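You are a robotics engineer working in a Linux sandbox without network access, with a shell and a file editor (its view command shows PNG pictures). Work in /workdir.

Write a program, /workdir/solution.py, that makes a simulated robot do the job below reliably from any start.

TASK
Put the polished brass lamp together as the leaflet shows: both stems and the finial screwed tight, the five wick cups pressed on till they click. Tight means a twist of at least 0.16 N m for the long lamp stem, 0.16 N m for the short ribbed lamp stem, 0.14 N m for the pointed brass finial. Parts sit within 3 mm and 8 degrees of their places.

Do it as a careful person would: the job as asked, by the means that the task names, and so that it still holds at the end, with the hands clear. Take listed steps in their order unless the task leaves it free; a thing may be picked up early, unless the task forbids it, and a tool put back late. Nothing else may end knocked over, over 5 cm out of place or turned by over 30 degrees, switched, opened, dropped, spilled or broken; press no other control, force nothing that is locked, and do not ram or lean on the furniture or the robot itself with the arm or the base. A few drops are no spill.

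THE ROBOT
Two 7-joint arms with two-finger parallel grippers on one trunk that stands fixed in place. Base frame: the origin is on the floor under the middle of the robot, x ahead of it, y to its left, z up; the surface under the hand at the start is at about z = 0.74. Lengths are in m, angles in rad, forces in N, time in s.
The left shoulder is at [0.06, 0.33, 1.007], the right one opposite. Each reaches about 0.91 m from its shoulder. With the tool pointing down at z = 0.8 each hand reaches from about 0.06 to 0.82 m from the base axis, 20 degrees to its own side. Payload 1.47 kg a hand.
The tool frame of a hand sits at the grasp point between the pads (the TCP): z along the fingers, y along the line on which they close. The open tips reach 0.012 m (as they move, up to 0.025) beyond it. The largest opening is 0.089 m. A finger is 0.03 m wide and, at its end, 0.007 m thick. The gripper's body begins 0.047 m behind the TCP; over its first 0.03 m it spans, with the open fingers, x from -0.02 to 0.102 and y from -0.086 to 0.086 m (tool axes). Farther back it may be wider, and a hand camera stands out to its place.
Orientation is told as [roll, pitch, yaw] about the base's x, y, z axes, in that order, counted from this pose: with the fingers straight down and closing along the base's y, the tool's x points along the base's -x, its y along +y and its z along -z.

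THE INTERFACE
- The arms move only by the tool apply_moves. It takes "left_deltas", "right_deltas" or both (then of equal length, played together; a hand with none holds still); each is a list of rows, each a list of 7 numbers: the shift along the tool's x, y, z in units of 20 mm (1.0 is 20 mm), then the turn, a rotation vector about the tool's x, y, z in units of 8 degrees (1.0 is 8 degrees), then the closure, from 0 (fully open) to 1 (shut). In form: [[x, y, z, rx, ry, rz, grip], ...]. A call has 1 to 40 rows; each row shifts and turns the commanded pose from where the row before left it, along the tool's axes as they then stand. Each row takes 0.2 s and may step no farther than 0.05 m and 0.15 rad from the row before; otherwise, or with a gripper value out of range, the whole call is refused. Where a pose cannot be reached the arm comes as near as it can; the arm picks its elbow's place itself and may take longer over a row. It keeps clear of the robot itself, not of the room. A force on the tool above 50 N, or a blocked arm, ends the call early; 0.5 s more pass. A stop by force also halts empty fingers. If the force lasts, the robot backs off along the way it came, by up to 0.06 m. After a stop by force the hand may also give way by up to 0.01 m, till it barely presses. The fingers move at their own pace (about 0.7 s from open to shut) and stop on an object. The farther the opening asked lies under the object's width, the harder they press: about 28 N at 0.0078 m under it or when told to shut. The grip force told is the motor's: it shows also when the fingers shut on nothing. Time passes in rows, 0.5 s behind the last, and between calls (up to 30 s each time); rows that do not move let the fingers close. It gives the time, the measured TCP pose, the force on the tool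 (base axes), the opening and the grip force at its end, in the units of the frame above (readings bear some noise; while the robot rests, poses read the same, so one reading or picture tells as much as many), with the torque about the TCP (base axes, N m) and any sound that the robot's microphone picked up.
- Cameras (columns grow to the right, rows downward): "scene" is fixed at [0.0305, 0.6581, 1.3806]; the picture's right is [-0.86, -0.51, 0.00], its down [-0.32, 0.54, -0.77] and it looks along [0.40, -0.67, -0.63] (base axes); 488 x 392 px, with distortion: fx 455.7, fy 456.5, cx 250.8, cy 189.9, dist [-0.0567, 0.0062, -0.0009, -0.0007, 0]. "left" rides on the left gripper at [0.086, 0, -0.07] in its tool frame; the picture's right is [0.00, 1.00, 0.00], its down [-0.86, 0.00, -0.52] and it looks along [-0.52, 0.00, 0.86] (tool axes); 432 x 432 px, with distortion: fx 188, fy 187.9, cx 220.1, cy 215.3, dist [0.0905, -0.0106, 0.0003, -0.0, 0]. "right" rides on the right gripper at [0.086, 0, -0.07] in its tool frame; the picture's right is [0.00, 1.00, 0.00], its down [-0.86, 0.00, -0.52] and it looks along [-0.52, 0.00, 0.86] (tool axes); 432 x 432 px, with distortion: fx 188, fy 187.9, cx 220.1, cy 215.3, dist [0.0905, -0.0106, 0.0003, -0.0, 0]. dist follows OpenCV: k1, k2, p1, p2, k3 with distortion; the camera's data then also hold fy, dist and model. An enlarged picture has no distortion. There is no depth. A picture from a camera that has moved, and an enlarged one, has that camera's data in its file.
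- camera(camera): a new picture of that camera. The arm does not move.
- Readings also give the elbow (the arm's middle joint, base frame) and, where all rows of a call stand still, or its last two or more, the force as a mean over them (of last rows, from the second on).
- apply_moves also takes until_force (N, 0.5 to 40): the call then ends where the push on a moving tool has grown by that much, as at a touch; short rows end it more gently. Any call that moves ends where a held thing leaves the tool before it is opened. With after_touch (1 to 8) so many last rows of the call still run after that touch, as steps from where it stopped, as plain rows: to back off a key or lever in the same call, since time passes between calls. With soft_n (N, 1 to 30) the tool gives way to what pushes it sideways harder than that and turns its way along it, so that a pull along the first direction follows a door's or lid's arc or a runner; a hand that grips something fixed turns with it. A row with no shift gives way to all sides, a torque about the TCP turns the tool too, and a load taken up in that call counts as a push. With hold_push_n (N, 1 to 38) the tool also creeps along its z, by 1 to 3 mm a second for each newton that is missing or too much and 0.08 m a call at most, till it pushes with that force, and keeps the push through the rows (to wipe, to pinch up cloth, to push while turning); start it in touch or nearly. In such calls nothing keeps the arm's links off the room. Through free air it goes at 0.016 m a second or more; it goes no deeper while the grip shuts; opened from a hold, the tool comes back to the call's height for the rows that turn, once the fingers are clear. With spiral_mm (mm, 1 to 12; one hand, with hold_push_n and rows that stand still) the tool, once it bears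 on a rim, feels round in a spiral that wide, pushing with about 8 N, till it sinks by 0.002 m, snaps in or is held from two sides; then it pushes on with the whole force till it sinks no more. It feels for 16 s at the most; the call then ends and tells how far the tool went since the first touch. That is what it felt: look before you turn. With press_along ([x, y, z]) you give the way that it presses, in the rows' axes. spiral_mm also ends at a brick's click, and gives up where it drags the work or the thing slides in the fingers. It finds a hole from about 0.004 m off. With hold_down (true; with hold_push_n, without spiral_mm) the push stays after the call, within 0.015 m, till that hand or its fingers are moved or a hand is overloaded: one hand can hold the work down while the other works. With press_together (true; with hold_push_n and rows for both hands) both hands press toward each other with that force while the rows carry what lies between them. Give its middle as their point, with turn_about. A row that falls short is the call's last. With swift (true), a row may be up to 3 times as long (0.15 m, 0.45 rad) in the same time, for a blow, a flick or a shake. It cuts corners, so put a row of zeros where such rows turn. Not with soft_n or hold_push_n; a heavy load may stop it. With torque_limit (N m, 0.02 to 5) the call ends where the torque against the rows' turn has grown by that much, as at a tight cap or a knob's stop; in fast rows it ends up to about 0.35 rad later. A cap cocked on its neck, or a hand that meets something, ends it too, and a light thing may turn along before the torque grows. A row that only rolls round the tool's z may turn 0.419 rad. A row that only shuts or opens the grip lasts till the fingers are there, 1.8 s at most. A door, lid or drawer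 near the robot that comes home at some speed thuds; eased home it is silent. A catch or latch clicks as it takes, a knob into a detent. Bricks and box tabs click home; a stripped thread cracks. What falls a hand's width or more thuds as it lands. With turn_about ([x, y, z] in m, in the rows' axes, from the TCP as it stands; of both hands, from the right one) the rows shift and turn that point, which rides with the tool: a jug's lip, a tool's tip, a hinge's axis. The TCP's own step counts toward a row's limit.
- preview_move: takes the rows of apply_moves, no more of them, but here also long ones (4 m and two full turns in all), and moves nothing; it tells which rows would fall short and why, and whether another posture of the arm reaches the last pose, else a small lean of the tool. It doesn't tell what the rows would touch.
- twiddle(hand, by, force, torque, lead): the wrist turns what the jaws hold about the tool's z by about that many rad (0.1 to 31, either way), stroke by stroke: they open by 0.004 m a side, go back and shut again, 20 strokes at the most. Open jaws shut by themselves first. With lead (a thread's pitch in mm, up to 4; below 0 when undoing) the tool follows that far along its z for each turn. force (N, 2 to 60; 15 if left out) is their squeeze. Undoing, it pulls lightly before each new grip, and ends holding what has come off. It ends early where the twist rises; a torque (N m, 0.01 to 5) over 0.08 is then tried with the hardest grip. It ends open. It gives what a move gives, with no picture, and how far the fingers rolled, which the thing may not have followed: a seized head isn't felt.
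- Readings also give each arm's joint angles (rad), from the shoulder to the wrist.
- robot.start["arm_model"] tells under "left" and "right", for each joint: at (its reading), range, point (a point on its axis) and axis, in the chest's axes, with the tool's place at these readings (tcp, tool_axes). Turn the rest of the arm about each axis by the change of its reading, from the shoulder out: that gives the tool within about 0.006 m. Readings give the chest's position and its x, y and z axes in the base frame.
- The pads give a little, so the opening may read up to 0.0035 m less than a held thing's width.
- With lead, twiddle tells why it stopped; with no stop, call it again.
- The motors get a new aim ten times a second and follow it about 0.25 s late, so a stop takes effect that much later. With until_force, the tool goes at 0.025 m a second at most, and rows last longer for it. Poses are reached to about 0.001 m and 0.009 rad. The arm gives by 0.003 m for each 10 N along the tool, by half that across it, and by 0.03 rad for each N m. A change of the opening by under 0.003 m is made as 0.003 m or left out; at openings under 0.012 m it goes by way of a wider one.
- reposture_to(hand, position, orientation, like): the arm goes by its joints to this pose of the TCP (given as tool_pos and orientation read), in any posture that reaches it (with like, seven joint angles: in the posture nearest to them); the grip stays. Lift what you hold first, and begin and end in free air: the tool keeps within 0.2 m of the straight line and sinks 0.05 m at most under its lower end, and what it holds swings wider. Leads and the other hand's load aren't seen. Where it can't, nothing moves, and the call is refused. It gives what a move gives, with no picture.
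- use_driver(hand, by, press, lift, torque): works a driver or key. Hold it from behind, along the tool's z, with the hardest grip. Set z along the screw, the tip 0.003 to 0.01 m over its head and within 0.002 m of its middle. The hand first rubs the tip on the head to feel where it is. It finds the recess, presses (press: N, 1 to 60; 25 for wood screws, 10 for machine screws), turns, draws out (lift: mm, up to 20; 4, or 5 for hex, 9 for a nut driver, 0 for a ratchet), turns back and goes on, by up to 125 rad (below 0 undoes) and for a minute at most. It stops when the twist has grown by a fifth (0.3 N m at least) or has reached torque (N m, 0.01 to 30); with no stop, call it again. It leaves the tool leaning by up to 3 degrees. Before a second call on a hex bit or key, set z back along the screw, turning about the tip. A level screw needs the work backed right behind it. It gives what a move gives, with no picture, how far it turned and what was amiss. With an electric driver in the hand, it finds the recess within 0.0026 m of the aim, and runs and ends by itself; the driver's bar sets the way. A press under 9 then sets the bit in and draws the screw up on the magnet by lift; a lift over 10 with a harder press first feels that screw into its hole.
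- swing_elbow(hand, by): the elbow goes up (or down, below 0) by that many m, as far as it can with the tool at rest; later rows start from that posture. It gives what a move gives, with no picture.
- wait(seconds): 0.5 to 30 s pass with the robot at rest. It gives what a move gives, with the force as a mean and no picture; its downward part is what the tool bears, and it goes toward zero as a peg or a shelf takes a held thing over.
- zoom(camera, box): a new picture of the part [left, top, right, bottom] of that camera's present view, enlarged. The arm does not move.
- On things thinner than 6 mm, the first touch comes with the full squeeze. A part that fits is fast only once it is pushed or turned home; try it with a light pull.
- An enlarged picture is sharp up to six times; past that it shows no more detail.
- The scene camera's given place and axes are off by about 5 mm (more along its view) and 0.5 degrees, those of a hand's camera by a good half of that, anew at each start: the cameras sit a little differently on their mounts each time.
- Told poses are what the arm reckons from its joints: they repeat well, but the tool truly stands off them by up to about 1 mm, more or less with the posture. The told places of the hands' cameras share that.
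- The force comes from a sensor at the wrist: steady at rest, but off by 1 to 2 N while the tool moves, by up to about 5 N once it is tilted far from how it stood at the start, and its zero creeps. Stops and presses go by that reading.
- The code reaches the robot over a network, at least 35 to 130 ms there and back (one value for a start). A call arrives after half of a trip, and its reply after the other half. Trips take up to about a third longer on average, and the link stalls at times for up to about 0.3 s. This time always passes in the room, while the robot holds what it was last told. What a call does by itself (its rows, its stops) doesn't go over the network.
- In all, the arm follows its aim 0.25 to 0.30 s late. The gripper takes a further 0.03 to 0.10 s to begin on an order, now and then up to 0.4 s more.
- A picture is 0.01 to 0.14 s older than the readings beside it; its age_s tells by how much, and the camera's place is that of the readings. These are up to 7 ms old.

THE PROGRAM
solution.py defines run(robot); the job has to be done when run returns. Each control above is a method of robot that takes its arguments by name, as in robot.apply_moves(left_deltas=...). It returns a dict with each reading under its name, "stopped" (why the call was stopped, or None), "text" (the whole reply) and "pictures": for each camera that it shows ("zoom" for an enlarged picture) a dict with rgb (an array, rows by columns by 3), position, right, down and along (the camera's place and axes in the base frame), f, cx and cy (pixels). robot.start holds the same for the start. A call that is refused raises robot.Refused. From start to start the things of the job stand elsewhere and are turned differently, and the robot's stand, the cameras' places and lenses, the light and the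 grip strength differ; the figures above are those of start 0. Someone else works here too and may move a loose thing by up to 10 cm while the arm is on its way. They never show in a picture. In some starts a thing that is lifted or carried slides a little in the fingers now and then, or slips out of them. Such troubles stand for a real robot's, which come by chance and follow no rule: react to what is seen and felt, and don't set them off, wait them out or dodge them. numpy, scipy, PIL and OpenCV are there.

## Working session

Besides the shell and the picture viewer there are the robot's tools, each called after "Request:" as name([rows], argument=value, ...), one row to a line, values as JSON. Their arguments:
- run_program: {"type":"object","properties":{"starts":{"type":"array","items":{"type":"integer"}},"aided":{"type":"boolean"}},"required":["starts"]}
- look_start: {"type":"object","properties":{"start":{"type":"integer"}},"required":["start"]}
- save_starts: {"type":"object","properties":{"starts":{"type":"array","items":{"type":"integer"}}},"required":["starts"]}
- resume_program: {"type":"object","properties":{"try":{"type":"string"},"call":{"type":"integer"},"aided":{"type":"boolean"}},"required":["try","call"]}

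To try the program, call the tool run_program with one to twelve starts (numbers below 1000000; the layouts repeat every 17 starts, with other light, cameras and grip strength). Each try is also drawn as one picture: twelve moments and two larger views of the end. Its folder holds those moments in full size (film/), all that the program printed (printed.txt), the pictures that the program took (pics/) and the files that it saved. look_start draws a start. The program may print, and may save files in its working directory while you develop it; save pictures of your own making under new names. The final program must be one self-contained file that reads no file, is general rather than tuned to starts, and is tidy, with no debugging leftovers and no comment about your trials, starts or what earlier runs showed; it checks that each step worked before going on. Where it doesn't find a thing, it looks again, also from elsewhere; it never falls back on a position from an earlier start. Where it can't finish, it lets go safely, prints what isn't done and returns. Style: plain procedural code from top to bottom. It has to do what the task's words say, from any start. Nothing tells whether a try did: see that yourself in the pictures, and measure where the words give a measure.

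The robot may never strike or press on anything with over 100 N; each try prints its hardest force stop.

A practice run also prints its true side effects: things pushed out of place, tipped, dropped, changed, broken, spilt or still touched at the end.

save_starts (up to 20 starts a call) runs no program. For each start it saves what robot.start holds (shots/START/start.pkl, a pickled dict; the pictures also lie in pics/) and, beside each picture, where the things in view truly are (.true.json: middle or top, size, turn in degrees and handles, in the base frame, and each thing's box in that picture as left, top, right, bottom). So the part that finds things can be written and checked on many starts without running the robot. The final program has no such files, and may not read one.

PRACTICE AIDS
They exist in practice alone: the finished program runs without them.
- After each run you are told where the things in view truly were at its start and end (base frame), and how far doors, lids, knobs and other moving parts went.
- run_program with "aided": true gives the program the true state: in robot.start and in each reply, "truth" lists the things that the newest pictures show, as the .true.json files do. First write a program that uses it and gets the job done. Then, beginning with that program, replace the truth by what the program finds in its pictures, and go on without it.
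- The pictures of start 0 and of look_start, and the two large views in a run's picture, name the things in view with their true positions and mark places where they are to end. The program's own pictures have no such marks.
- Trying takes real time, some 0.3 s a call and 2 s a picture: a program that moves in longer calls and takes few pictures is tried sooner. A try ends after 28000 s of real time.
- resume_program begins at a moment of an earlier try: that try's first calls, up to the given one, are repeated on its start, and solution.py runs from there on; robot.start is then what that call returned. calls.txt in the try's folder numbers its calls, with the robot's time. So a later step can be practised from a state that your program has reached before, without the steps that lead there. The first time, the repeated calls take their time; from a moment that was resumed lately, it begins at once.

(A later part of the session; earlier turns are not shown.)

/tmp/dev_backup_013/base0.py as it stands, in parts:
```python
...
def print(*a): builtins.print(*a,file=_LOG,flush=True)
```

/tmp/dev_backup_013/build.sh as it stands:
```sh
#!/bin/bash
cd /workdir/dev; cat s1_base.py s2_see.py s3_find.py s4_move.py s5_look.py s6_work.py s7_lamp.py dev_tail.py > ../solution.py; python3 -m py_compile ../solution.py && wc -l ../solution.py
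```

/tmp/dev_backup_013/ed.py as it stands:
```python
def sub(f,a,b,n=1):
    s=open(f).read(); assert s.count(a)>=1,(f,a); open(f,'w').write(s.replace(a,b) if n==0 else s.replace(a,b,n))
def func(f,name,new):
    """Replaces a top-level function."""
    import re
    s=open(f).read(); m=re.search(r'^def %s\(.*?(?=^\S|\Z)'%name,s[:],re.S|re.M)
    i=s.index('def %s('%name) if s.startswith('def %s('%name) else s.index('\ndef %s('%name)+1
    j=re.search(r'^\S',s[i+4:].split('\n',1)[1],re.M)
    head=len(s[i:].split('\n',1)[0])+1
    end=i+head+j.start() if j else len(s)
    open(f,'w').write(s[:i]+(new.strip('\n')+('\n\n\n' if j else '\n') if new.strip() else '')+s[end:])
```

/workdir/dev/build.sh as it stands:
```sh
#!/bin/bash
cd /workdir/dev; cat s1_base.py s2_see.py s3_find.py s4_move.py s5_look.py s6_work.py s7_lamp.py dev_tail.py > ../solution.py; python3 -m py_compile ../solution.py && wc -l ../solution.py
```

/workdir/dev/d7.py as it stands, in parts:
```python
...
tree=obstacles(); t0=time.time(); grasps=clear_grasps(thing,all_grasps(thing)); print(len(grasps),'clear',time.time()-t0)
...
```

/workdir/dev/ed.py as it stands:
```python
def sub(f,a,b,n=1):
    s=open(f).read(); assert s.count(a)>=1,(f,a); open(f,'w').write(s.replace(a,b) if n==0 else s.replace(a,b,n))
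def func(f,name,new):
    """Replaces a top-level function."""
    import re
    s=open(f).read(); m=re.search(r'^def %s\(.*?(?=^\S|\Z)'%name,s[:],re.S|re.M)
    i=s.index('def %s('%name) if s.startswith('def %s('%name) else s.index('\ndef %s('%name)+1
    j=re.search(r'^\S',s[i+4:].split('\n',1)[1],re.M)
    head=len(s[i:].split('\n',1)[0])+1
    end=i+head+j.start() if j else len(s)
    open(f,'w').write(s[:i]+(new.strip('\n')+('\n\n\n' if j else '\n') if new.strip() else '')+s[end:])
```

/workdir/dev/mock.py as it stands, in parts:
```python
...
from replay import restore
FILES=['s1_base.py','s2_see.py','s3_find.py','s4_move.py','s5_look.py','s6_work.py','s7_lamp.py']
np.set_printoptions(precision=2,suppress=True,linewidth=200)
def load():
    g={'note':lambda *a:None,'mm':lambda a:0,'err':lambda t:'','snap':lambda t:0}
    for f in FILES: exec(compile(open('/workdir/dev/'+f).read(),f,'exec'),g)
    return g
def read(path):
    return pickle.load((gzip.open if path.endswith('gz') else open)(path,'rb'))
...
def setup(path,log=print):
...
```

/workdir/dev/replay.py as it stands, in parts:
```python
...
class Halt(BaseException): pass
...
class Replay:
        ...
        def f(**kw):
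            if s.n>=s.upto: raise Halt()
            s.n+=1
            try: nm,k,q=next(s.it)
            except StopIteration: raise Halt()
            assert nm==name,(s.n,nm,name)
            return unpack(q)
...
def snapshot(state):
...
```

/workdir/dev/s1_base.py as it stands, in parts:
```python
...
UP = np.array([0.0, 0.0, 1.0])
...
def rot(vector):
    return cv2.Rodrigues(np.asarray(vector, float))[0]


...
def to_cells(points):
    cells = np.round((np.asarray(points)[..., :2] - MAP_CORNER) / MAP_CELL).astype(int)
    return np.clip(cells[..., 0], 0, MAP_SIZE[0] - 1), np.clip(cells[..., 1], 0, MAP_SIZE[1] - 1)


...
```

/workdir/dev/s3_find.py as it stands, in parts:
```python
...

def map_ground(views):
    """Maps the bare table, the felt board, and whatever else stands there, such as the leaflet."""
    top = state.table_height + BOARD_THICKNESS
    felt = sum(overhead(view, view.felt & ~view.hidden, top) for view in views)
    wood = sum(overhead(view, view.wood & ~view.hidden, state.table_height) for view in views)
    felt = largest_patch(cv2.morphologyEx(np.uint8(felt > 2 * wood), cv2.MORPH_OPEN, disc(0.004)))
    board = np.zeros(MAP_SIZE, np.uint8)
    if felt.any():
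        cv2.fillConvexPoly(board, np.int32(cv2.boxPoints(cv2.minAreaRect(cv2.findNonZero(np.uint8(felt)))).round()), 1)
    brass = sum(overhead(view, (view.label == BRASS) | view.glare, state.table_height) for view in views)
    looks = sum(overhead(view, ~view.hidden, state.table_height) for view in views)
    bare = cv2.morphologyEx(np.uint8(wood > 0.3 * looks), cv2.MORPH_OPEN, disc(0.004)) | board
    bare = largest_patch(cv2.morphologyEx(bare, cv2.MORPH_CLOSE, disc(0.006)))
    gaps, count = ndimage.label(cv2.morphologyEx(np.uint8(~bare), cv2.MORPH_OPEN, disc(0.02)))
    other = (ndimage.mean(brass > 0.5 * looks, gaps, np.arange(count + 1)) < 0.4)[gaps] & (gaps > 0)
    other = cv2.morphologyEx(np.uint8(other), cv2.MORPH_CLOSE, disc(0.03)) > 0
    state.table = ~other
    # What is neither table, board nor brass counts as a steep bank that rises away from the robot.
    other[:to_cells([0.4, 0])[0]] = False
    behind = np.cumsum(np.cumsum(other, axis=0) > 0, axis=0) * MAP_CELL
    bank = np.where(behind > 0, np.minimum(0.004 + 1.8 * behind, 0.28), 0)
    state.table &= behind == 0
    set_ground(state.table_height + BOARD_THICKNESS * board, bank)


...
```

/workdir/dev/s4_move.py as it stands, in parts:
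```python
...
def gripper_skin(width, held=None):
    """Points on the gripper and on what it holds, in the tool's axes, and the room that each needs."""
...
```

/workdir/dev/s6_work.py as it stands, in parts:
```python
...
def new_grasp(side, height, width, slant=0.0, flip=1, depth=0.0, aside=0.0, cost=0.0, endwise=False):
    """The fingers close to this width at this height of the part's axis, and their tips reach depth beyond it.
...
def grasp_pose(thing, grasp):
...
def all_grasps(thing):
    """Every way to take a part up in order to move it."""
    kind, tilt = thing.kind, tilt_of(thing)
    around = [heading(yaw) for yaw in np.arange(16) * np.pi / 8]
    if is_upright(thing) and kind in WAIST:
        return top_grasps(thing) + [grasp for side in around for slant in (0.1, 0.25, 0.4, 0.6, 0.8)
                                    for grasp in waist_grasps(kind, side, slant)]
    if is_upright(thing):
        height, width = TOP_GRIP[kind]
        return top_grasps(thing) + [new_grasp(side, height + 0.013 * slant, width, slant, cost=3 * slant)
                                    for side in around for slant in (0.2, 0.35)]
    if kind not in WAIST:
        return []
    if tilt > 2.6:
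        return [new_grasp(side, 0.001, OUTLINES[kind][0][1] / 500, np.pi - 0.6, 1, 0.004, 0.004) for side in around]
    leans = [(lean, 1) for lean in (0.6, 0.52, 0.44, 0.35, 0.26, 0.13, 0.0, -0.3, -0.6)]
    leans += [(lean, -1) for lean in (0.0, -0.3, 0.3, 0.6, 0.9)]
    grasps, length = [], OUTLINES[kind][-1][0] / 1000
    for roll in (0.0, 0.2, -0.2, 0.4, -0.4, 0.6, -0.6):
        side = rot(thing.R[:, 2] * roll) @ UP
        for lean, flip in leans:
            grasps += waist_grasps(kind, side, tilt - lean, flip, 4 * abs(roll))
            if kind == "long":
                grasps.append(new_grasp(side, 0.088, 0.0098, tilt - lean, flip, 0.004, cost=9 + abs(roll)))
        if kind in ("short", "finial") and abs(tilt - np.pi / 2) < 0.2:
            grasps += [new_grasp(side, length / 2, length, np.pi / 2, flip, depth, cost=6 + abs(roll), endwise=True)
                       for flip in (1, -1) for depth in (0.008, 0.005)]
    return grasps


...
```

```bash
cd /workdir/dev; cat > d8.py <<'E'
from mock import *
import sys,glob
run,kind=sys.argv[1],sys.argv[2]
path=sorted(glob.glob(f'/workdir/runs/{run}/snap_*_lay_out.gz'))[0]
g=setup(path); st=g['state']; globals().update({k:v for k,v in g.items() if not k.startswith('__') and k not in('print',)})
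np.set_printoptions(precision=3)
thing=[t for t in st.loose if t.kind==kind][0]
for y in np.arange(-0.13,-0.03,0.01):
    i,j=to_cells([0.63,y]); print('%.2f'%y,np.round((st.ground[i:i+25,j]-st.table_height)*1e3).astype(int))
out=[]
for gr in all_grasps(thing):
    pose=grasp_pose(thing,gr); worst=(1,)
    for w in (0,0.008):
        sk=gripper_skin(gr.width+w); pts=sk.points@pose[1].T+pose[0]; m=pts[:,2]-sk.padding-st.ground[to_cells(pts)]; k=m.argmin()
        if m[k]<worst[0]: worst=(m[k],w,sk.points[k],pts[k])
    out.append((worst,gr,pose))
out.sort(key=lambda o:-o[0][0])
for w,gr,pose in out[:6]+[o for o in out if o[1].endwise][:3]: print('%.4f'%w[0],*w[1:],'s%.2f f%d d%.4f a%.3f roll%.2f'%(gr.slant,gr.flip,gr.depth,gr.aside,pose[1][2,1]),gr.endwise)
E
python3 d8.py 014_start22 short
```

```text
-0.13 [ 0  0  0  0  0  0  0  0  0  0  0  0  0  0  0  0  0  8 11 15 18 22 26 29 33]
-0.12 [ 0  0  0  0  0  0  0  0  0  0  0  0  0  0  0  0  8 11 15 18 22 26 29 33 36]
-0.11 [ 0  0  0  0  0  0  0  0  0  0  0  0  0  0  0  8 11 15 18 22 26 29 33 36 40]
-0.10 [ 0  0  0  0  0  0  0  0  0  0  0  0  0  0  8 11 15 18 22 26 29 33 36 40 44]
-0.09 [ 0  0  0  0  0  0  0  0  0  0  0  8 11 15 18 22 26 29 33 36 40 44 47 51 54]
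-0.08 [ 0  0  0  0  0  0  0  0  0  0  8 11 15 18 22 26 29 33 36 40 44 47 51 54 58]
-0.07 [ 0  0  0  0  0  0  0  0  0  0  8 11 15 18 22 26 29 33 36 40 44 47 51 54 58]
-0.06 [ 0  0  0  0  0  0  0  0  0  0  0  0  8 11 15 18 22 26 29 33 36 40 44 47 51]
-0.05 [ 0  0  0  0  0  0  0  0  0  0  0  0  0  0  0  0  0  8 11 15 18 22 26 29 33]
-0.04 [0 0 0 0 0 0 0 0 0 0 0 0 0 0 0 0 0 0 0 0 0 0 0 0 0]
-0.0022 0.008 [0.015 0.025 0.024] [ 0.662 -0.081  0.767] s2.22 f1 d0.0035 a-0.004 roll0.20 False
-0.0026 0.008 [0.015 0.022 0.024] [ 0.658 -0.091  0.755] s1.10 f1 d0.0035 a0.006 roll0.39 False
-0.0027 0 [ 0.015 -0.037  0.017] [ 0.666 -0.052  0.755] s1.57 f1 d0.0050 a0.000 roll0.05 True
-0.0028 0.008 [-0.01  -0.031  0.015] [ 0.6   -0.091  0.749] s1.49 f1 d0.0035 a0.006 roll0.39 False
-0.0032 0.008 [0.015 0.025 0.024] [ 0.661 -0.09   0.758] s1.36 f1 d0.0035 a0.006 roll0.39 False
-0.0032 0.008 [-0.015 -0.031  0.01 ] [ 0.599 -0.095  0.749] s2.22 f1 d0.0035 a0.000 roll0.20 False
-0.0027 0 [ 0.015 -0.037  0.017] [ 0.666 -0.052  0.755] s1.57 f1 d0.0050 a0.000 roll0.05 True
-0.0047 0 [ 0.104  0.014 -0.058] [ 0.527 -0.02   0.751] s1.57 f-1 d0.0050 a0.000 roll-0.05 True
-0.0058 0 [ 0.015 -0.037  0.017] [ 0.667 -0.052  0.752] s1.57 f1 d0.0050 a0.000 roll0.05 True
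```

```bash
cd /workdir/dev; cat > getviews.py <<'E'
"""Replays the first survey with the current code and caches the views."""
from mock import *
from replay import *
def survey(run):
    g=load(); r=Replay(run,400); st=g['state']; got=[]
    mg=g['map_ground']
    def hook(views):
        got.append(views)
        if len(got)==2: raise Halt()
        mg(views)
    g['map_ground']=hook
    try: g['run'](r)
    except Halt: pass
    g['map_ground']=mg
    return g,got[-1],r.start
E
cat > d9.py <<'E'
from getviews import *
src=open('s3_find.py').read()
ims=[]
for run in sys.argv[1:]:
    g,views,start=survey(run); st=g['state']; row=[]
    t=[t for t in start['truth'] if 'leaflet' in t['name']][0]; a=np.radians(t['yaw']+90); ex=np.array([np.cos(a),np.sin(a)]); ey=np.array([-np.sin(a),np.cos(a)])
    for variant in (src,src.replace('np.uint8(wood > 0.3 * looks)','np.uint8(wood > 0.3 * (looks - brass))')):
        exec(variant,g); g['map_ground'](views); out=[]
        for s in np.arange(0.205,-0.2,-0.02):
            p=np.array(t['centre'][:2])-0.0965*ex+s*ey; j=int(round((p[1]+0.7)/0.002)); i=np.argmax(st.bank[:,j]>0); out.append(round(i*2-p[0]*1e3))
        print(run[-2:],out)
E
python3 d9.py 014_start22 014_start27 014_start29 2>&1 | tail
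```

```text
22 [1, -6, 1, 2, 5, 6, 3, 4, 3, 4, 3, 4, 5, 3, 4, 5, 4, 5, 6, 5, 2]
22 [5, -2, 1, 2, 5, 6, 3, 4, 3, 4, 3, 4, 5, 3, 4, 5, 4, 5, 6, 5, 2]
27 [14, 6, 6, 4, -4, -2, 4, 6, 4, 6, 4, 4, 4, 4, 4, 4, 2, 2, 2, 2, 4]
27 [14, 6, 6, 4, -2, 2, 4, 6, 4, 6, 4, 4, 4, 4, 4, 4, 2, 2, 2, 2, 4]
29 [10, 6, 5, 5, 5, 4, 6, 6, 3, 5, 5, 4, 4, 6, 3, 3, 4, 6, 6, 5, 5]
29 [10, 6, 5, 5, 5, 4, 6, 6, 3, 5, 5, 4, 4, 6, 3, 3, 4, 6, 6, 5, 5]
```

```bash
cd /workdir/dev; python3 - <<'E'
from ed import *
sub('s3_find.py','np.uint8(wood > 0.3 * looks)','np.uint8(wood > 0.3 * (looks - brass))')
E
cat > mksnap.py <<'E'
from getviews import *
import os
def one(run):
    g,views,start=survey(run); g['map_ground'](views); st=g['state']
    d=read(sorted(glob.glob(f'/workdir/runs/{run}/snap_*_lay_out.gz'))[0]); d['bank']=st.bank.astype(np.float32); d['table']=st.table; d['puzzles']=[]
    L=int(run.split('start')[1])%17; os.makedirs(f'snaps/L{L}',exist_ok=True); pickle.dump(d,gzip.open(f'snaps/L{L}/s.gz','wb')); return L,len(d['loose'])
from multiprocessing import Pool
with Pool(2) as p: print(p.map(one,sys.argv[1:]))
E
python3 mksnap.py 013_start18 013_start19 013_start20 $(cd ../runs; ls -d 014*); python3 d7.py snaps/L5/s.gz short
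```

```text
[(1, 13), (2, 13), (3, 13), (4, 13), (5, 13), (6, 13), (7, 13), (8, 13), (9, 13), (10, 13), (11, 13), (12, 13)]
[ 0.624 -0.115  0.755] [ 0.378  0.924 -0.054] lamp [0.479 0.01  0.751] [np.True_, np.True_]
0 clear 0.4859139919281006
tilt 0.0 138 spots [array([ 0.552, -0.172,  0.752]), array([ 0.528, -0.172,  0.752]), array([ 0.552, -0.196,  0.752])]
tilt 1.6 91 spots [array([ 0.552, -0.196,  0.752]), array([ 0.528, -0.196,  0.752]), array([ 0.552, -0.22 ,  0.752])]
```

```bash
cd /workdir/dev; sed -i "s|^path=.*|path=run|" d8.py; python3 d8.py snaps/L5/s.gz short
```

```text
-0.13 [ 0  0  0  0  0  0  0  0  0  0  0  0  0  0  0  0  0  8 11 15 18 22 26 29 33]
-0.12 [ 0  0  0  0  0  0  0  0  0  0  0  0  0  0  0  0  8 11 15 18 22 26 29 33 36]
-0.11 [ 0  0  0  0  0  0  0  0  0  0  0  0  0  0  0  8 11 15 18 22 26 29 33 36 40]
-0.10 [ 0  0  0  0  0  0  0  0  0  0  0  0  0  0  0  8 11 15 18 22 26 29 33 36 40]
-0.09 [ 0  0  0  0  0  0  0  0  0  0  0  0  0  8 11 15 18 22 26 29 33 36 40 44 47]
-0.08 [ 0  0  0  0  0  0  0  0  0  0  0  0  8 11 15 18 22 26 29 33 36 40 44 47 51]
-0.07 [ 0  0  0  0  0  0  0  0  0  0  0  0  8 11 15 18 22 26 29 33 36 40 44 47 51]
-0.06 [ 0  0  0  0  0  0  0  0  0  0  0  0  0  0  8 11 15 18 22 26 29 33 36 40 44]
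-0.05 [ 0  0  0  0  0  0  0  0  0  0  0  0  0  0  0  0  0  0  0  8 11 15 18 22 26]
-0.04 [0 0 0 0 0 0 0 0 0 0 0 0 0 0 0 0 0 0 0 0 0 0 0 0 0]
0.0005 0 [-0.015 -0.044  0.017] [ 0.644 -0.036  0.74 ] s1.57 f1 d0.0050 a0.000 roll0.05 True
0.0005 0 [0.015 0.044 0.017] [ 0.644 -0.036  0.74 ] s1.57 f-1 d0.0050 a0.000 roll-0.05 True
-0.0010 0.008 [-0.01  -0.031  0.015] [ 0.599 -0.09   0.751] s1.36 f1 d0.0035 a0.006 roll0.39 False
-0.0010 0.008 [-0.015 -0.031  0.01 ] [ 0.6   -0.092  0.751] s2.22 f1 d0.0035 a-0.004 roll0.20 False
-0.0014 0.008 [ 0.015 -0.025  0.024] [ 0.618 -0.074  0.738] s1.27 f1 d0.0035 a0.006 roll0.39 False
-0.0016 0.008 [-0.015  0.025  0.024] [ 0.619 -0.072  0.738] s1.32 f-1 d0.0035 a-0.004 roll-0.39 False
0.0005 0 [-0.015 -0.044  0.017] [ 0.644 -0.036  0.74 ] s1.57 f1 d0.0050 a0.000 roll0.05 True
0.0005 0 [0.015 0.044 0.017] [ 0.644 -0.036  0.74 ] s1.57 f-1 d0.0050 a0.000 roll-0.05 True
-0.0017 0 [-0.015 -0.044  0.017] [ 0.646 -0.037  0.738] s1.57 f1 d0.0050 a0.000 roll0.05 True
```

```bash
cd /workdir/dev; python3 - <<'E'
from ed import *
sub('s6_work.py','new_grasp(side, length / 2, length, np.pi / 2, flip, depth','new_grasp(side, length / 2, length, tilt, flip, depth')
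E
python3 d7.py snaps/L5/s.gz short; cat > rnd.py <<'E'
"""Planner test on scrambled layouts: rnd.py first last."""
from mock import *
import mock
def scramble(g,seed,heavy):
    r=np.random.default_rng(seed); st=g['state']; rot=g['rot']; UP=g['UP']; moved=[]
    things=list(st.loose)
    for k in r.permutation(len(things))[:(13 if heavy else 3)]:
        t=things[k]; tree=g['obstacles'](t)
        for _ in range(200):
            a=r.uniform(0,2*np.pi); c=g['middle_of'](t)+g['heading'](a)*r.uniform(0.03,0.1)
            tilt=0 if t.kind in('dish','ring','bowl','bead') else g['LYING_TILT'][t.kind] if (not g['is_upright'](t) or r.random()<0.15) else 0
            R=rot(UP*r.uniform(0,6.28))@rot([0,tilt,0]); n=g['new_thing'](t.kind,c-R@t.shape.middle,R); P=g['corners_of'](n); cells=g['to_cells'](P); f=st.floor[cells]
            if np.ptp(f)>0.001 or not st.table[cells].all() or st.bank[cells].max()>0 or P[:,0].min()<0.2: continue
            n.p[2]+=f[0]-P[:,2].min(); n.level=tilt==0
            if tree.query(n.shape.skin@n.R.T+n.p)[0].min()<0.006: continue
            st.loose=[n if o is t else o for o in st.loose]; break
def job(seed):
    Ls=sorted(glob.glob('/workdir/dev/snaps/L*/s.*')); path=Ls[seed%len(Ls)]
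    out=[]; g=setup(path,out.append); scramble(g,seed,seed%2); t=time.process_time(); st=g['state']
    from replay import snapshot
    try: g['assemble'](); ok='ok'
    except g['Stuck'] as e: ok='STUCK '+str(e); pickle.dump(snapshot(st),gzip.open(f'/tmp/fail{seed}.gz','wb'))
    except Exception:
        import traceback; ok=traceback.format_exc()
    n=sum(o.startswith('>') for o in out)
    return '%d %s cpu %.0f robot %.0f shifts %d lying %d %s %s'%(seed,path.split('/')[-2],time.process_time()-t,st.robot.t,n,sum('LYING' in o for o in out),ok,[o for o in out if o[0]=='!'][:3] if ok=='ok' else [(t.kind,t.p.round(3),round(g['tilt_of'](t),1)) for t in st.loose if t.kind in ok])
if __name__=='__main__':
    from multiprocessing import Pool
    seeds=range(int(sys.argv[1]),int(sys.argv[2])) if len(sys.argv)==3 else map(int,sys.argv[2:])
    with Pool(2) as p:
        for r in p.imap(job,seeds): print(r,flush=True)
E
python3 mock.py snaps/L5/s.gz snaps/L10/s.gz | cut -c1-600; timeout 500 python3 rnd.py 0 26 2>&1 | cut -c1-300
```

```text
[ 0.624 -0.115  0.755] [ 0.378  0.924 -0.054] lamp [0.479 0.01  0.751] [np.True_, np.True_]
2 clear 0.48924779891967773
tilt 0.0 138 spots [array([ 0.552, -0.172,  0.752]), array([ 0.528, -0.172,  0.752]), array([ 0.552, -0.196,  0.752])]
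tilt 1.6 91 spots [array([ 0.552, -0.196,  0.752]), array([ 0.528, -0.196,  0.752]), array([ 0.552, -0.22 ,  0.752])]
  left s1.62 f1 d0.0050 a0.000 h0.037 c6.4 roll 0.00 yaw 2.78 True ok
  right s1.62 f1 d0.0050 a0.000 h0.037 c6.4 roll 0.00 yaw 2.78 True ok
  left s1.62 f-1 d0.0050 a0.000 h0.037 c7.1 roll -0.00 yaw -0.37 True ok
  right s1.62 f-1 d0.0050 a0.000 h0.037 c7.1 roll -0.00 yaw -0.37 True ok
L5 cpu 30 robot 569: l:long(t1.6 s1.24 f1 d12 r0.0) >[0.46 0.28] r:finial(t1.6 s1.14 f1 d8 r0.0) ~l >[ 0.46 -0.17] r:short(t1.6 s1.62 f1 d5 r0.0 END) >[ 0.53 -0.22]LYING ~r r:short(t1.6 s1.00 f1 d10 r-0.0) >[ 0.53 -0.22] ~r r:cup(t1.2 s0.65 f1 d10 r-0.0) >[ 0.38 -0.27] ~r l:dish r:bead l:long l:ring l:bead ~l r:short r:cup l:cup ~l r:cup ~r r:cup l:cup ~l r:bowl r:finial
L10 cpu 29 robot 525: ~l l:cup >[ 0.38 -0.1 ] l:long(t1.5 s1.20 f1 d12 r0.0) >[0.48 0.26] r:short(t1.5 s0.93 f1 d12 r0.0) ~l >[ 0.5  -0.12] r:finial(t1.6 s1.13 f1 d8 r0.0) >[ 0.34 -0.17] ~r r:cup(t0.0 s0.10 f1 d12 r-0.0) >[ 0.46 -0.32] l:dish l:bead l:long l:ring r:bead r:short r:cup r:cup ~r r:cup l:cup r:cup r:bowl r:finial
0 L0 cpu 32 robot 543 shifts 5 lying 0 ok []
1 L1 cpu 29 robot 524 shifts 5 lying 0 ok []
2 L10 cpu 25 robot 482 shifts 3 lying 0 ok []
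3 L11 cpu 46 robot 624 shifts 7 lying 1 ok []
4 L12 cpu 36 robot 600 shifts 6 lying 1 ok []
5 L2 cpu 40 robot 558 shifts 6 lying 1 ok []
6 L3 cpu 26 robot 505 shifts 4 lying 0 ok []
7 L4 cpu 26 robot 488 shifts 4 lying 0 ok []
8 L5 cpu 25 robot 565 shifts 5 lying 1 ok []
9 L6 cpu 29 robot 569 shifts 7 lying 3 ok []
10 L7 cpu 43 robot 540 shifts 5 lying 0 ok []
11 L8 cpu 40 robot 626 shifts 7 lying 0 ok []
12 L9 cpu 33 robot 534 shifts 4 lying 0 ok []
13 L0 cpu 36 robot 603 shifts 6 lying 0 ok []
14 L1 cpu 38 robot 537 shifts 6 lying 0 ok []
15 L10 cpu 30 robot 560 shifts 5 lying 0 ok []
16 L11 cpu 34 robot 566 shifts 5 lying 0 ok []
17 L12 cpu 33 robot 551 shifts 5 lying 1 ok []
18 L2 cpu 42 robot 554 shifts 6 lying 2 ok []
19 L3 cpu 39 robot 547 shifts 5 lying 0 ok []
20 L4 cpu 44 robot 594 shifts 7 lying 0 ok []
21 L5 cpu 25 robot 557 shifts 5 lying 1 ok []
22 L6 cpu 26 robot 561 shifts 6 lying 1 ok []
23 L7 cpu 40 robot 610 shifts 7 lying 1 ok []
24 L8 cpu 31 robot 567 shifts 5 lying 0 ok []
25 L9 cpu 41 robot 597 shifts 6 lying 1 ok []
```

```bash
cd /workdir/dev; ./build.sh; df -h /workdir | tail -1; du -sh ../runs
```

```text
1975 ../solution.py
/dev/vda        252G  3.6G   78G   5% /
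2.2G	../runs
```

Request:
run_program(starts=[30,31,32,33,38,39,40,42,44,45], aided=true)

```text
start 30: the program ran to its end; ended at 313 s after 375 calls; force stops 0; side effects: none; picture: runs/015_start30/film.png
truly, at the start (base frame, m): wide drip dish middle [0.565, 0.126, 0.759], turned -177.0 degrees; brass bead middle [0.364, 0.014, 0.762], turned 46.0 degrees; five-armed lamp ring middle [0.299, 0.143, 0.764], turned 110.0 degrees; brass bead middle [0.533, -0.189, 0.762], turned -41.0 degrees; five-lipped oil bowl middle [0.529, -0.347, 0.763], turned 175.0 degrees; long lamp stem middle [0.333, -0.099, 0.766], turned 2.0 degrees; short ribbed lamp stem middle [0.238, -0.112, 0.766], turned -52.0 degrees; small wick cup middle [0.284, -0.023, 0.765], turned 180.0 degrees; small wick cup middle [0.3, -0.163, 0.765], turned -65.0 degrees; small wick cup middle [0.379, -0.448, 0.753], turned -176.0 degrees; small wick cup middle [0.264, -0.435, 0.753], turned -66.0 degrees; small wick cup middle [0.357, -0.39, 0.765], turned 178.0 degrees; pointed brass finial middle [0.347, -0.27, 0.766], turned 28.0 degrees; brass lamp leaflet middle [0.72, -0.378, 0.873], turned -90.0 degrees; brass lamp foot middle [0.429, -0.09, 0.799], turned 90.0 degrees; red felt board middle [0.389, -0.09, 0.746], turned -90.0 degrees
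truly, at the end (base frame, m): wide drip dish middle [0.565, 0.126, 0.759], turned -177.0 degrees; brass bead middle [0.364, 0.014, 0.762], turned 46.0 degrees; five-armed lamp ring middle [0.299, 0.143, 0.764], turned 110.0 degrees; brass bead middle [0.533, -0.189, 0.762], turned -41.0 degrees; five-lipped oil bowl middle [0.529, -0.347, 0.763], turned 175.0 degrees; long lamp stem middle [0.333, -0.099, 0.766], turned 2.0 degrees; short ribbed lamp stem middle [0.238, -0.112, 0.766], turned -52.0 degrees; small wick cup middle [0.284, -0.023, 0.765], turned 180.0 degrees; small wick cup middle [0.3, -0.163, 0.765], turned -65.0 degrees; small wick cup middle [0.379, -0.448, 0.753], turned -176.0 degrees; small wick cup middle [0.264, -0.435, 0.753], turned -66.0 degrees; small wick cup middle [0.357, -0.39, 0.765], turned 178.0 degrees; pointed brass finial middle [0.347, -0.27, 0.766], turned 28.0 degrees
Trying again: not all parts were found: cup
Trying again: not all parts were found: cup
Trying again: not all parts were found: cup
Not finished: not all parts were found: cup. Still to be put on: dish, bead, long, ring, bead, short, cup, cup, cup, cup, cup, bowl, finial

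start 31: the program ran to its end; ended at 1356 s after 1052 calls; force stops 0; side effects: none; picture: runs/015_start31/film.png
truly, at the start (base frame, m): wide drip dish middle [0.608, 0.246, 0.76], turned -29.0 degrees; brass bead middle [0.482, 0.217, 0.762], turned 118.0 degrees; five-armed lamp ring middle [0.399, 0.337, 0.764], turned -179.0 degrees; brass bead middle [0.408, -0.08, 0.762], turned -163.0 degrees; five-lipped oil bowl middle [0.543, -0.268, 0.763], turned 179.0 degrees; long lamp stem middle [0.342, 0.071, 0.767], turned 172.0 degrees; short ribbed lamp stem middle [0.661, -0.084, 0.754], turned 155.0 degrees; small wick cup middle [0.294, -0.126, 0.765], turned -179.0 degrees; small wick cup middle [0.298, -0.235, 0.765], turned 128.0 degrees; small wick cup middle [0.526, -0.083, 0.765], turned -93.0 degrees; small wick cup middle [0.446, -0.19, 0.765], turned 158.0 degrees; small wick cup middle [0.393, -0.265, 0.765], turned 73.0 degrees; pointed brass finial middle [0.335, -0.289, 0.754], turned -91.0 degrees; brass lamp foot middle [0.479, 0.06, 0.799], turned 90.0 degrees; red felt board middle [0.439, 0.06, 0.746], turned -90.0 degrees
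truly, at the end (base frame, m): wide drip dish middle [0.472, 0.074, 0.808], turned -62.0 degrees; brass bead middle [0.472, 0.075, 0.828], turned 75.0 degrees; five-armed lamp ring middle [0.468, 0.071, 0.92], turned 140.0 degrees; brass bead middle [0.471, 0.075, 0.942], turned 170.0 degrees; five-lipped oil bowl middle [0.471, 0.074, 1.008], turned -132.0 degrees; long lamp stem middle [0.471, 0.075, 0.899], turned 141.0 degrees; short ribbed lamp stem middle [0.471, 0.075, 0.99], turned -169.0 degrees; small wick cup middle [0.475, 0.131, 0.938], turned -128.0 degrees; small wick cup middle [0.435, 0.032, 0.938], turned 131.0 degrees; small wick cup middle [0.501, 0.028, 0.938], turned -152.0 degrees; small wick cup middle [0.526, 0.089, 0.938], turned -155.0 degrees; small wick cup middle [0.419, 0.096, 0.938], turned 117.0 degrees; pointed brass finial middle [0.471, 0.075, 1.047], turned 130.0 degrees
Trying again: the cup is not where it was
The lamp is put together.

start 32: the program ran to its end; ended at 1360 s after 1059 calls; force stops 0; side effects: none; picture: runs/015_start32/film.png
truly, at the start (base frame, m): wide drip dish middle [0.487, 0.274, 0.762], turned 3.0 degrees; brass bead middle [0.309, 0.1, 0.762], turned -78.0 degrees; five-armed lamp ring middle [0.307, 0.34, 0.764], turned 47.0 degrees; brass bead middle [0.233, -0.048, 0.762], turned 72.0 degrees; five-lipped oil bowl middle [0.522, -0.217, 0.763], turned -165.0 degrees; long lamp stem middle [0.545, 0.071, 0.765], turned -26.0 degrees; short ribbed lamp stem middle [0.247, 0.171, 0.766], turned 25.0 degrees; small wick cup middle [0.246, 0.054, 0.765], turned 180.0 degrees; small wick cup middle [0.481, -0.074, 0.765], turned 23.0 degrees; small wick cup middle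 [0.332, -0.312, 0.753], turned 40.0 degrees; small wick cup middle [0.265, -0.297, 0.753], turned 58.0 degrees; small wick cup middle [0.305, -0.235, 0.765], turned -136.0 degrees; pointed brass finial middle [0.262, -0.126, 0.766], turned 29.0 degrees; brass lamp foot middle [0.429, 0.06, 0.799], turned 90.0 degrees; red felt board middle [0.389, 0.06, 0.746], turned -90.0 degrees; brass lamp leaflet middle [0.721, -0.115, 0.873], turned -91.0 degrees
truly, at the end (base frame, m): wide drip dish middle [0.439, 0.078, 0.808], turned -15.0 degrees; brass bead middle [0.439, 0.078, 0.828], turned -96.0 degrees; five-armed lamp ring middle [0.433, 0.08, 0.92], turned 73.0 degrees; brass bead middle [0.439, 0.078, 0.942], turned 73.0 degrees; five-lipped oil bowl middle [0.438, 0.078, 1.008], turned -145.0 degrees; long lamp stem middle [0.438, 0.078, 0.899], turned -167.0 degrees; short ribbed lamp stem middle [0.438, 0.078, 0.99], turned -109.0 degrees; small wick cup middle [0.472, 0.033, 0.938], turned 151.0 degrees; small wick cup middle [0.492, 0.096, 0.938], turned 72.0 degrees; small wick cup middle [0.407, 0.032, 0.938], turned -85.0 degrees; small wick cup middle [0.385, 0.094, 0.938], turned 132.0 degrees; small wick cup middle [0.438, 0.134, 0.938], turned -48.0 degrees; pointed brass finial middle [0.438, 0.078, 1.047], turned -134.0 degrees
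Trying again: the ring slipped out of the fingers
The lamp is put together.

start 33: the program ran to its end; ended at 1382 s after 1120 calls; force stops 0; side effects: none; picture: runs/015_start33/film.png
truly, at the start (base frame, m): wide drip dish middle [0.612, 0.242, 0.759], turned 101.0 degrees; brass bead middle [0.374, 0.021, 0.762], turned -74.0 degrees; five-armed lamp ring middle [0.351, 0.265, 0.764], turned 107.0 degrees; brass bead middle [0.298, -0.118, 0.762], turned -23.0 degrees; five-lipped oil bowl middle [0.439, -0.258, 0.763], turned 175.0 degrees; long lamp stem middle [0.411, 0.131, 0.767], turned 38.0 degrees; short ribbed lamp stem middle [0.572, -0.121, 0.766], turned -98.0 degrees; small wick cup middle [0.292, -0.058, 0.765], turned -108.0 degrees; small wick cup middle [0.369, -0.066, 0.765], turned -109.0 degrees; small wick cup middle [0.32, -0.351, 0.753], turned -174.0 degrees; small wick cup middle [0.523, -0.154, 0.765], turned -168.0 degrees; small wick cup middle [0.422, -0.351, 0.753], turned 172.0 degrees; pointed brass finial middle [0.366, -0.292, 0.765], turned 126.0 degrees; brass lamp foot middle [0.479, 0.01, 0.799], turned 90.0 degrees; red felt board middle [0.439, 0.01, 0.746], turned -90.0 degrees; brass lamp leaflet middle [0.736, -0.278, 0.873], turned -86.0 degrees
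truly, at the end (base frame, m): wide drip dish middle [0.476, 0.024, 0.808], turned 80.0 degrees; brass bead middle [0.476, 0.023, 0.828], turned -96.0 degrees; five-armed lamp ring middle [0.47, 0.021, 0.92], turned 96.0 degrees; brass bead middle [0.475, 0.022, 0.942], turned -18.0 degrees; five-lipped oil bowl middle [0.475, 0.023, 1.008], turned 169.0 degrees; long lamp stem middle [0.476, 0.022, 0.899], turned -81.0 degrees; short ribbed lamp stem middle [0.476, 0.022, 0.99], turned 76.0 degrees; small wick cup middle [0.452, 0.073, 0.938], turned -34.0 degrees; small wick cup middle [0.517, 0.06, 0.938], turned -37.0 degrees; small wick cup middle [0.42, 0.016, 0.938], turned -94.0 degrees; small wick cup middle [0.524, -0.006, 0.938], turned 164.0 degrees; small wick cup middle [0.464, -0.033, 0.938], turned -124.0 degrees; pointed brass finial middle [0.476, 0.022, 1.047], turned 88.0 degrees
Trying again: the fingers took a poor hold of the finial
Trying again: the fingers took a poor hold of the finial
The lamp is put together.

start 38: the program ran to its end; ended at 390 s after 352 calls; force stops 0; side effects: none; picture: runs/015_start38/film.png
truly, at the start (base frame, m): wide drip dish middle [0.668, 0.249, 0.762], turned -155.0 degrees; brass bead middle [0.481, -0.036, 0.762], turned -6.0 degrees; five-armed lamp ring middle [0.449, 0.193, 0.764], turned 110.0 degrees; brass bead middle [0.717, -0.148, 0.75], turned 1.0 degrees; five-lipped oil bowl middle [0.642, -0.359, 0.763], turned -87.0 degrees; long lamp stem middle [0.694, -0.067, 0.766], turned 135.0 degrees; short ribbed lamp stem middle [0.472, -0.109, 0.766], turned -2.0 degrees; small wick cup middle [0.426, 0.06, 0.765], turned 77.0 degrees; small wick cup middle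 [0.423, -0.037, 0.765], turned -52.0 degrees; small wick cup middle [0.512, -0.252, 0.765], turned -121.0 degrees; small wick cup middle [0.517, -0.386, 0.753], turned 10.0 degrees; small wick cup middle [0.485, -0.325, 0.765], turned 41.0 degrees; pointed brass finial middle [0.417, -0.211, 0.766], turned 59.0 degrees; brass lamp foot middle [0.579, -0.04, 0.799], turned 90.0 degrees; red felt board middle [0.539, -0.04, 0.746], turned -90.0 degrees
truly, at the end (base frame, m): wide drip dish middle [0.668, 0.249, 0.762], turned -155.0 degrees; brass bead middle [0.481, -0.036, 0.762], turned -6.0 degrees; five-armed lamp ring middle [0.449, 0.193, 0.764], turned 110.0 degrees; brass bead middle [0.672, -0.196, 0.762], turned 2.0 degrees; five-lipped oil bowl middle [0.642, -0.359, 0.763], turned -87.0 degrees; long lamp stem middle [0.575, 0.139, 0.813], turned -125.0 degrees; short ribbed lamp stem middle [0.409, -0.125, 0.789], turned 169.0 degrees; small wick cup middle [0.426, 0.06, 0.765], turned 77.0 degrees; small wick cup middle [0.336, -0.028, 0.753], turned -49.0 degrees; small wick cup middle [0.512, -0.252, 0.765], turned -121.0 degrees; small wick cup middle [0.456, -0.444, 0.753], turned 9.0 degrees; small wick cup middle [0.485, -0.325, 0.765], turned 41.0 degrees; pointed brass finial middle [0.456, -0.197, 0.78], turned -98.0 degrees
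Trying again: the fingers missed the cup
Trying again: no grip on the dish was found
Trying again: no grip on the dish was found
Trying again: no grip on the dish was found
Trying again: no grip on the dish was found
Trying again: no grip on the dish was found
Trying again: no grip on the dish was found
Trying again: no grip on the dish was found
Trying again: no grip on the dish was found
Not finished: no grip on the dish was found. Still to be put on: dish, bead, long, ring, bead, short, cup, cup, cup, cup, cup, bowl, finial

start 39: the program ran to its end; ended at 561 s after 587 calls; force stops 0; side effects: none; picture: runs/015_start39/film.png
truly, at the start (base frame, m): wide drip dish middle [0.586, 0.247, 0.762], turned -13.0 degrees; brass bead middle [0.355, 0.128, 0.762], turned 164.0 degrees; five-armed lamp ring middle [0.349, 0.243, 0.764], turned 110.0 degrees; brass bead middle [0.338, -0.031, 0.762], turned 9.0 degrees; five-lipped oil bowl middle [0.492, -0.332, 0.759], turned 127.0 degrees; long lamp stem middle [0.475, 0.142, 0.767], turned 21.0 degrees; short ribbed lamp stem middle [0.638, -0.081, 0.754], turned -28.0 degrees; small wick cup middle [0.291, 0.045, 0.765], turned 17.0 degrees; small wick cup middle [0.331, -0.096, 0.765], turned -117.0 degrees; small wick cup middle [0.363, -0.334, 0.755], turned -135.0 degrees; small wick cup middle [0.31, -0.154, 0.765], turned 165.0 degrees; small wick cup middle [0.3, -0.225, 0.765], turned 88.0 degrees; pointed brass finial middle [0.42, -0.15, 0.765], turned 36.0 degrees; brass lamp foot middle [0.479, 0.01, 0.799], turned 90.0 degrees; red felt board middle [0.439, 0.01, 0.746], turned -90.0 degrees; brass lamp leaflet middle [0.77, -0.26, 0.873], turned -87.0 degrees
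truly, at the end (base frame, m): wide drip dish middle [0.586, 0.247, 0.762], turned -13.0 degrees; brass bead middle [0.355, 0.128, 0.762], turned 164.0 degrees; five-armed lamp ring middle [0.349, 0.243, 0.764], turned 110.0 degrees; brass bead middle [0.338, -0.031, 0.762], turned 9.0 degrees; five-lipped oil bowl middle [0.492, -0.332, 0.759], turned 127.0 degrees; long lamp stem middle [0.384, -0.484, 0.801], turned -127.0 degrees; short ribbed lamp stem middle [0.408, -0.219, 0.789], turned -123.0 degrees; small wick cup middle [0.291, 0.045, 0.765], turned 17.0 degrees; small wick cup middle [0.331, -0.096, 0.765], turned -117.0 degrees; small wick cup middle [0.36, -0.292, 0.765], turned 71.0 degrees; small wick cup middle [0.31, -0.154, 0.765], turned 165.0 degrees; small wick cup middle [0.3, -0.225, 0.765], turned 88.0 degrees; pointed brass finial middle [0.504, -0.172, 0.78], turned -137.0 degrees
Trying again: no place was found for the long
Trying again: no grip on the dish was found
Trying again: no grip on the dish was found
Trying again: no grip on the dish was found
Trying again: no grip on the dish was found
Trying again: no grip on the dish was found
Trying again: no grip on the dish was found
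Trying again: no grip on the dish was found
Trying again: no grip on the dish was found
Not finished: no grip on the dish was found. Still to be put on: dish, bead, long, ring, bead, short, cup, cup, cup, cup, cup, bowl, finial

start 40: the program ran to its end; ended at 224 s after 274 calls; force stops 0; side effects: none; picture: runs/015_start40/film.png
truly, at the start (base frame, m): wide drip dish middle [0.49, 0.343, 0.762], turned -143.0 degrees; brass bead middle [0.327, 0.149, 0.762], turned -12.0 degrees; five-armed lamp ring middle [0.287, 0.349, 0.764], turned 168.0 degrees; brass bead middle [0.25, -0.02, 0.762], turned -124.0 degrees; five-lipped oil bowl middle [0.404, -0.059, 0.763], turned 71.0 degrees; long lamp stem middle [0.619, 0.237, 0.755], turned -162.0 degrees; short ribbed lamp stem middle [0.323, 0.06, 0.766], turned -74.0 degrees; small wick cup middle [0.238, 0.168, 0.765], turned -101.0 degrees; small wick cup middle [0.511, -0.025, 0.765], turned 32.0 degrees; small wick cup middle [0.306, -0.15, 0.765], turned 120.0 degrees; small wick cup middle [0.315, -0.251, 0.753], turned 2.0 degrees; small wick cup middle [0.428, -0.236, 0.755], turned -159.0 degrees; pointed brass finial middle [0.568, -0.079, 0.753], turned -32.0 degrees; brass lamp foot middle [0.429, 0.11, 0.799], turned 90.0 degrees; red felt board middle [0.389, 0.11, 0.746], turned -90.0 degrees; brass lamp leaflet middle [0.734, -0.084, 0.873], turned -99.0 degrees
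truly, at the end (base frame, m): wide drip dish middle [0.49, 0.343, 0.762], turned -143.0 degrees; brass bead middle [0.327, 0.149, 0.762], turned -12.0 degrees; five-armed lamp ring middle [0.287, 0.349, 0.764], turned 168.0 degrees; brass bead middle [0.25, -0.02, 0.762], turned -124.0 degrees; five-lipped oil bowl middle [0.404, -0.059, 0.763], turned 71.0 degrees; long lamp stem middle [0.619, 0.237, 0.755], turned -162.0 degrees; short ribbed lamp stem middle [0.288, -0.076, 0.789], turned -145.0 degrees; small wick cup middle [0.238, 0.168, 0.765], turned -101.0 degrees; small wick cup middle [0.511, -0.025, 0.765], turned 32.0 degrees; small wick cup middle [0.306, -0.15, 0.765], turned 120.0 degrees; small wick cup middle [0.315, -0.251, 0.753], turned 2.0 degrees; small wick cup middle [0.428, -0.236, 0.755], turned -159.0 degrees; pointed brass finial middle [0.568, -0.079, 0.753], turned -32.0 degrees; red felt board middle [0.389, 0.11, 0.746], turned -90.0 degrees; brass lamp foot middle [0.429, 0.11, 0.799], turned 90.0 degrees
Trying again: the left hand found no way out
Trying again: the left hand found no way out
Trying again: the left hand found no way out
Trying again: the left hand found no way out
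Trying again: the left hand found no way out
Trying again: the left hand found no way out
Trying again: the left hand found no way out
Trying again: the left hand found no way out
Not finished: the left hand found no way out. Still to be put on: dish, bead, long, ring, bead, short, cup, cup, cup, cup, cup, bowl, finial
The left hand is not parked: the left hand found no way out

start 42: the program ran to its end; ended at 1494 s after 1098 calls; force stops 0; side effects: none; picture: runs/015_start42/film.png
truly, at the start (base frame, m): wide drip dish middle [0.491, 0.278, 0.762], turned 138.0 degrees; brass bead middle [0.543, 0.085, 0.762], turned 8.0 degrees; five-armed lamp ring middle [0.299, 0.243, 0.764], turned 110.0 degrees; brass bead middle [0.404, -0.11, 0.762], turned 90.0 degrees; five-lipped oil bowl middle [0.516, -0.332, 0.759], turned -25.0 degrees; long lamp stem middle [0.319, 0.079, 0.766], turned 43.0 degrees; short ribbed lamp stem middle [0.287, -0.111, 0.766], turned 174.0 degrees; small wick cup middle [0.294, -0.05, 0.765], turned 90.0 degrees; small wick cup middle [0.236, -0.066, 0.765], turned 50.0 degrees; small wick cup middle [0.54, -0.227, 0.765], turned -135.0 degrees; small wick cup middle [0.38, -0.19, 0.765], turned 39.0 degrees; small wick cup middle [0.562, -0.165, 0.755], turned -91.0 degrees; pointed brass finial middle [0.38, -0.354, 0.753], turned -58.0 degrees; brass lamp foot middle [0.429, 0.01, 0.799], turned 90.0 degrees; red felt board middle [0.389, 0.01, 0.746], turned -90.0 degrees; brass lamp leaflet middle [0.734, -0.263, 0.873], turned -100.0 degrees
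truly, at the end (base frame, m): wide drip dish middle [0.431, 0.03, 0.808], turned 109.0 degrees; brass bead middle [0.431, 0.028, 0.942], turned -21.0 degrees; five-armed lamp ring middle [0.426, 0.031, 0.92], turned 67.0 degrees; brass bead middle [0.431, 0.029, 0.828], turned 62.0 degrees; five-lipped oil bowl middle [0.431, 0.028, 1.008], turned -7.0 degrees; long lamp stem middle [0.431, 0.029, 0.899], turned -48.0 degrees; short ribbed lamp stem middle [0.431, 0.029, 0.99], turned -128.0 degrees; small wick cup middle [0.46, -0.019, 0.938], turned 54.0 degrees; small wick cup middle [0.435, 0.084, 0.938], turned 140.0 degrees; small wick cup middle [0.394, -0.014, 0.938], turned 104.0 degrees; small wick cup middle [0.485, 0.042, 0.938], turned 71.0 degrees; small wick cup middle [0.379, 0.05, 0.938], turned -98.0 degrees; pointed brass finial middle [0.431, 0.029, 1.047], turned -163.0 degrees
Trying again: there is no room for that grip on the cup
Trying again: there is no room for that grip on the cup
Trying again: there is no room for that grip on the cup
Trying again: the fingers missed the finial
The lamp is put together.

start 44: the program ran to its end; ended at 1361 s after 1076 calls; force stops 0; side effects: none; picture: runs/015_start44/film.png
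truly, at the start (base frame, m): wide drip dish middle [0.609, 0.293, 0.76], turned 19.0 degrees; brass bead middle [0.587, 0.067, 0.762], turned 80.0 degrees; five-armed lamp ring middle [0.358, 0.358, 0.764], turned -74.0 degrees; brass bead middle [0.553, -0.054, 0.762], turned -1.0 degrees; five-lipped oil bowl middle [0.565, -0.218, 0.763], turned -32.0 degrees; long lamp stem middle [0.62, 0.163, 0.756], turned 39.0 degrees; short ribbed lamp stem middle [0.607, -0.072, 0.757], turned -84.0 degrees; small wick cup middle [0.344, 0.0, 0.765], turned 90.0 degrees; small wick cup middle [0.284, -0.055, 0.765], turned -90.0 degrees; small wick cup middle [0.456, -0.202, 0.765], turned 21.0 degrees; small wick cup middle [0.466, -0.282, 0.754], turned -114.0 degrees; small wick cup middle [0.314, -0.268, 0.765], turned 21.0 degrees; pointed brass finial middle [0.39, -0.26, 0.766], turned -59.0 degrees; brass lamp foot middle [0.479, 0.06, 0.799], turned 90.0 degrees; red felt board middle [0.439, 0.06, 0.746], turned -90.0 degrees; brass lamp leaflet middle [0.743, -0.19, 0.873], turned -90.0 degrees
truly, at the end (base frame, m): wide drip dish middle [0.462, 0.064, 0.808], turned -3.0 degrees; brass bead middle [0.462, 0.065, 0.828], turned 51.0 degrees; five-armed lamp ring middle [0.465, 0.06, 0.92], turned -145.0 degrees; brass bead middle [0.462, 0.064, 0.942], turned -24.0 degrees; five-lipped oil bowl middle [0.462, 0.064, 1.008], turned -2.0 degrees; long lamp stem middle [0.462, 0.064, 0.899], turned 42.0 degrees; short ribbed lamp stem middle [0.462, 0.064, 0.99], turned 77.0 degrees; small wick cup middle [0.494, 0.019, 0.938], turned 35.0 degrees; small wick cup middle [0.515, 0.081, 0.938], turned -69.0 degrees; small wick cup middle [0.428, 0.02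, 0.938], turned -93.0 degrees; small wick cup middle [0.409, 0.082, 0.938], turned 54.0 degrees; small wick cup middle [0.463, 0.12, 0.938], turned 125.0 degrees; pointed brass finial middle [0.462, 0.064, 1.047], turned -49.0 degrees
Trying again: the ring slipped out of the fingers
The lamp is put together.

start 45: the program ran to its end; ended at 1451 s after 1100 calls; force stops 0; side effects: none; picture: runs/015_start45/film.png
truly, at the start (base frame, m): wide drip dish middle [0.539, 0.304, 0.762], turned -61.0 degrees; brass bead middle [0.287, 0.182, 0.762], turned -18.0 degrees; five-armed lamp ring middle [0.305, 0.345, 0.764], turned -65.0 degrees; brass bead middle [0.27, 0.091, 0.762], turned -33.0 degrees; five-lipped oil bowl middle [0.346, -0.207, 0.763], turned -2.0 degrees; long lamp stem middle [0.406, 0.165, 0.767], turned 180.0 degrees; short ribbed lamp stem middle [0.518, -0.057, 0.766], turned -73.0 degrees; small wick cup middle [0.264, -0.008, 0.765], turned 31.0 degrees; small wick cup middle [0.323, -0.016, 0.765], turned 2.0 degrees; small wick cup middle [0.313, -0.287, 0.753], turned -28.0 degrees; small wick cup middle [0.25, -0.208, 0.765], turned 16.0 degrees; small wick cup middle [0.439, -0.094, 0.765], turned 88.0 degrees; pointed brass finial middle [0.462, -0.317, 0.754], turned 91.0 degrees; brass lamp foot middle [0.429, 0.06, 0.799], turned 90.0 degrees; red felt board middle [0.389, 0.06, 0.746], turned -90.0 degrees; brass lamp leaflet middle [0.665, -0.147, 0.873], turned -90.0 degrees
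truly, at the end (base frame, m): wide drip dish middle [0.426, 0.065, 0.808], turned -69.0 degrees; brass bead middle [0.425, 0.065, 0.942], turned -14.0 degrees; five-armed lamp ring middle [0.429, 0.062, 0.92], turned -128.0 degrees; brass bead middle [0.426, 0.065, 0.828], turned -37.0 degrees; five-lipped oil bowl middle [0.426, 0.065, 1.008], turned 16.0 degrees; long lamp stem middle [0.426, 0.065, 0.899], turned 83.0 degrees; short ribbed lamp stem middle [0.426, 0.065, 0.99], turned 116.0 degrees; small wick cup middle [0.469, 0.03, 0.938], turned -4.0 degrees; small wick cup middle [0.41, 0.119, 0.938], turned 93.0 degrees; small wick cup middle [0.406, 0.012, 0.938], turned -132.0 degrees; small wick cup middle [0.369, 0.067, 0.938], turned -166.0 degrees; small wick cup middle [0.472, 0.096, 0.938], turned 123.0 degrees; pointed brass finial middle [0.288, -0.053, 0.78], turned 56.0 degrees
Trying again: the fingers missed the long
Trying again: the bowl slipped out of the fingers
Not finished: the finial sticks on the lamp. Still to be put on: finial
```

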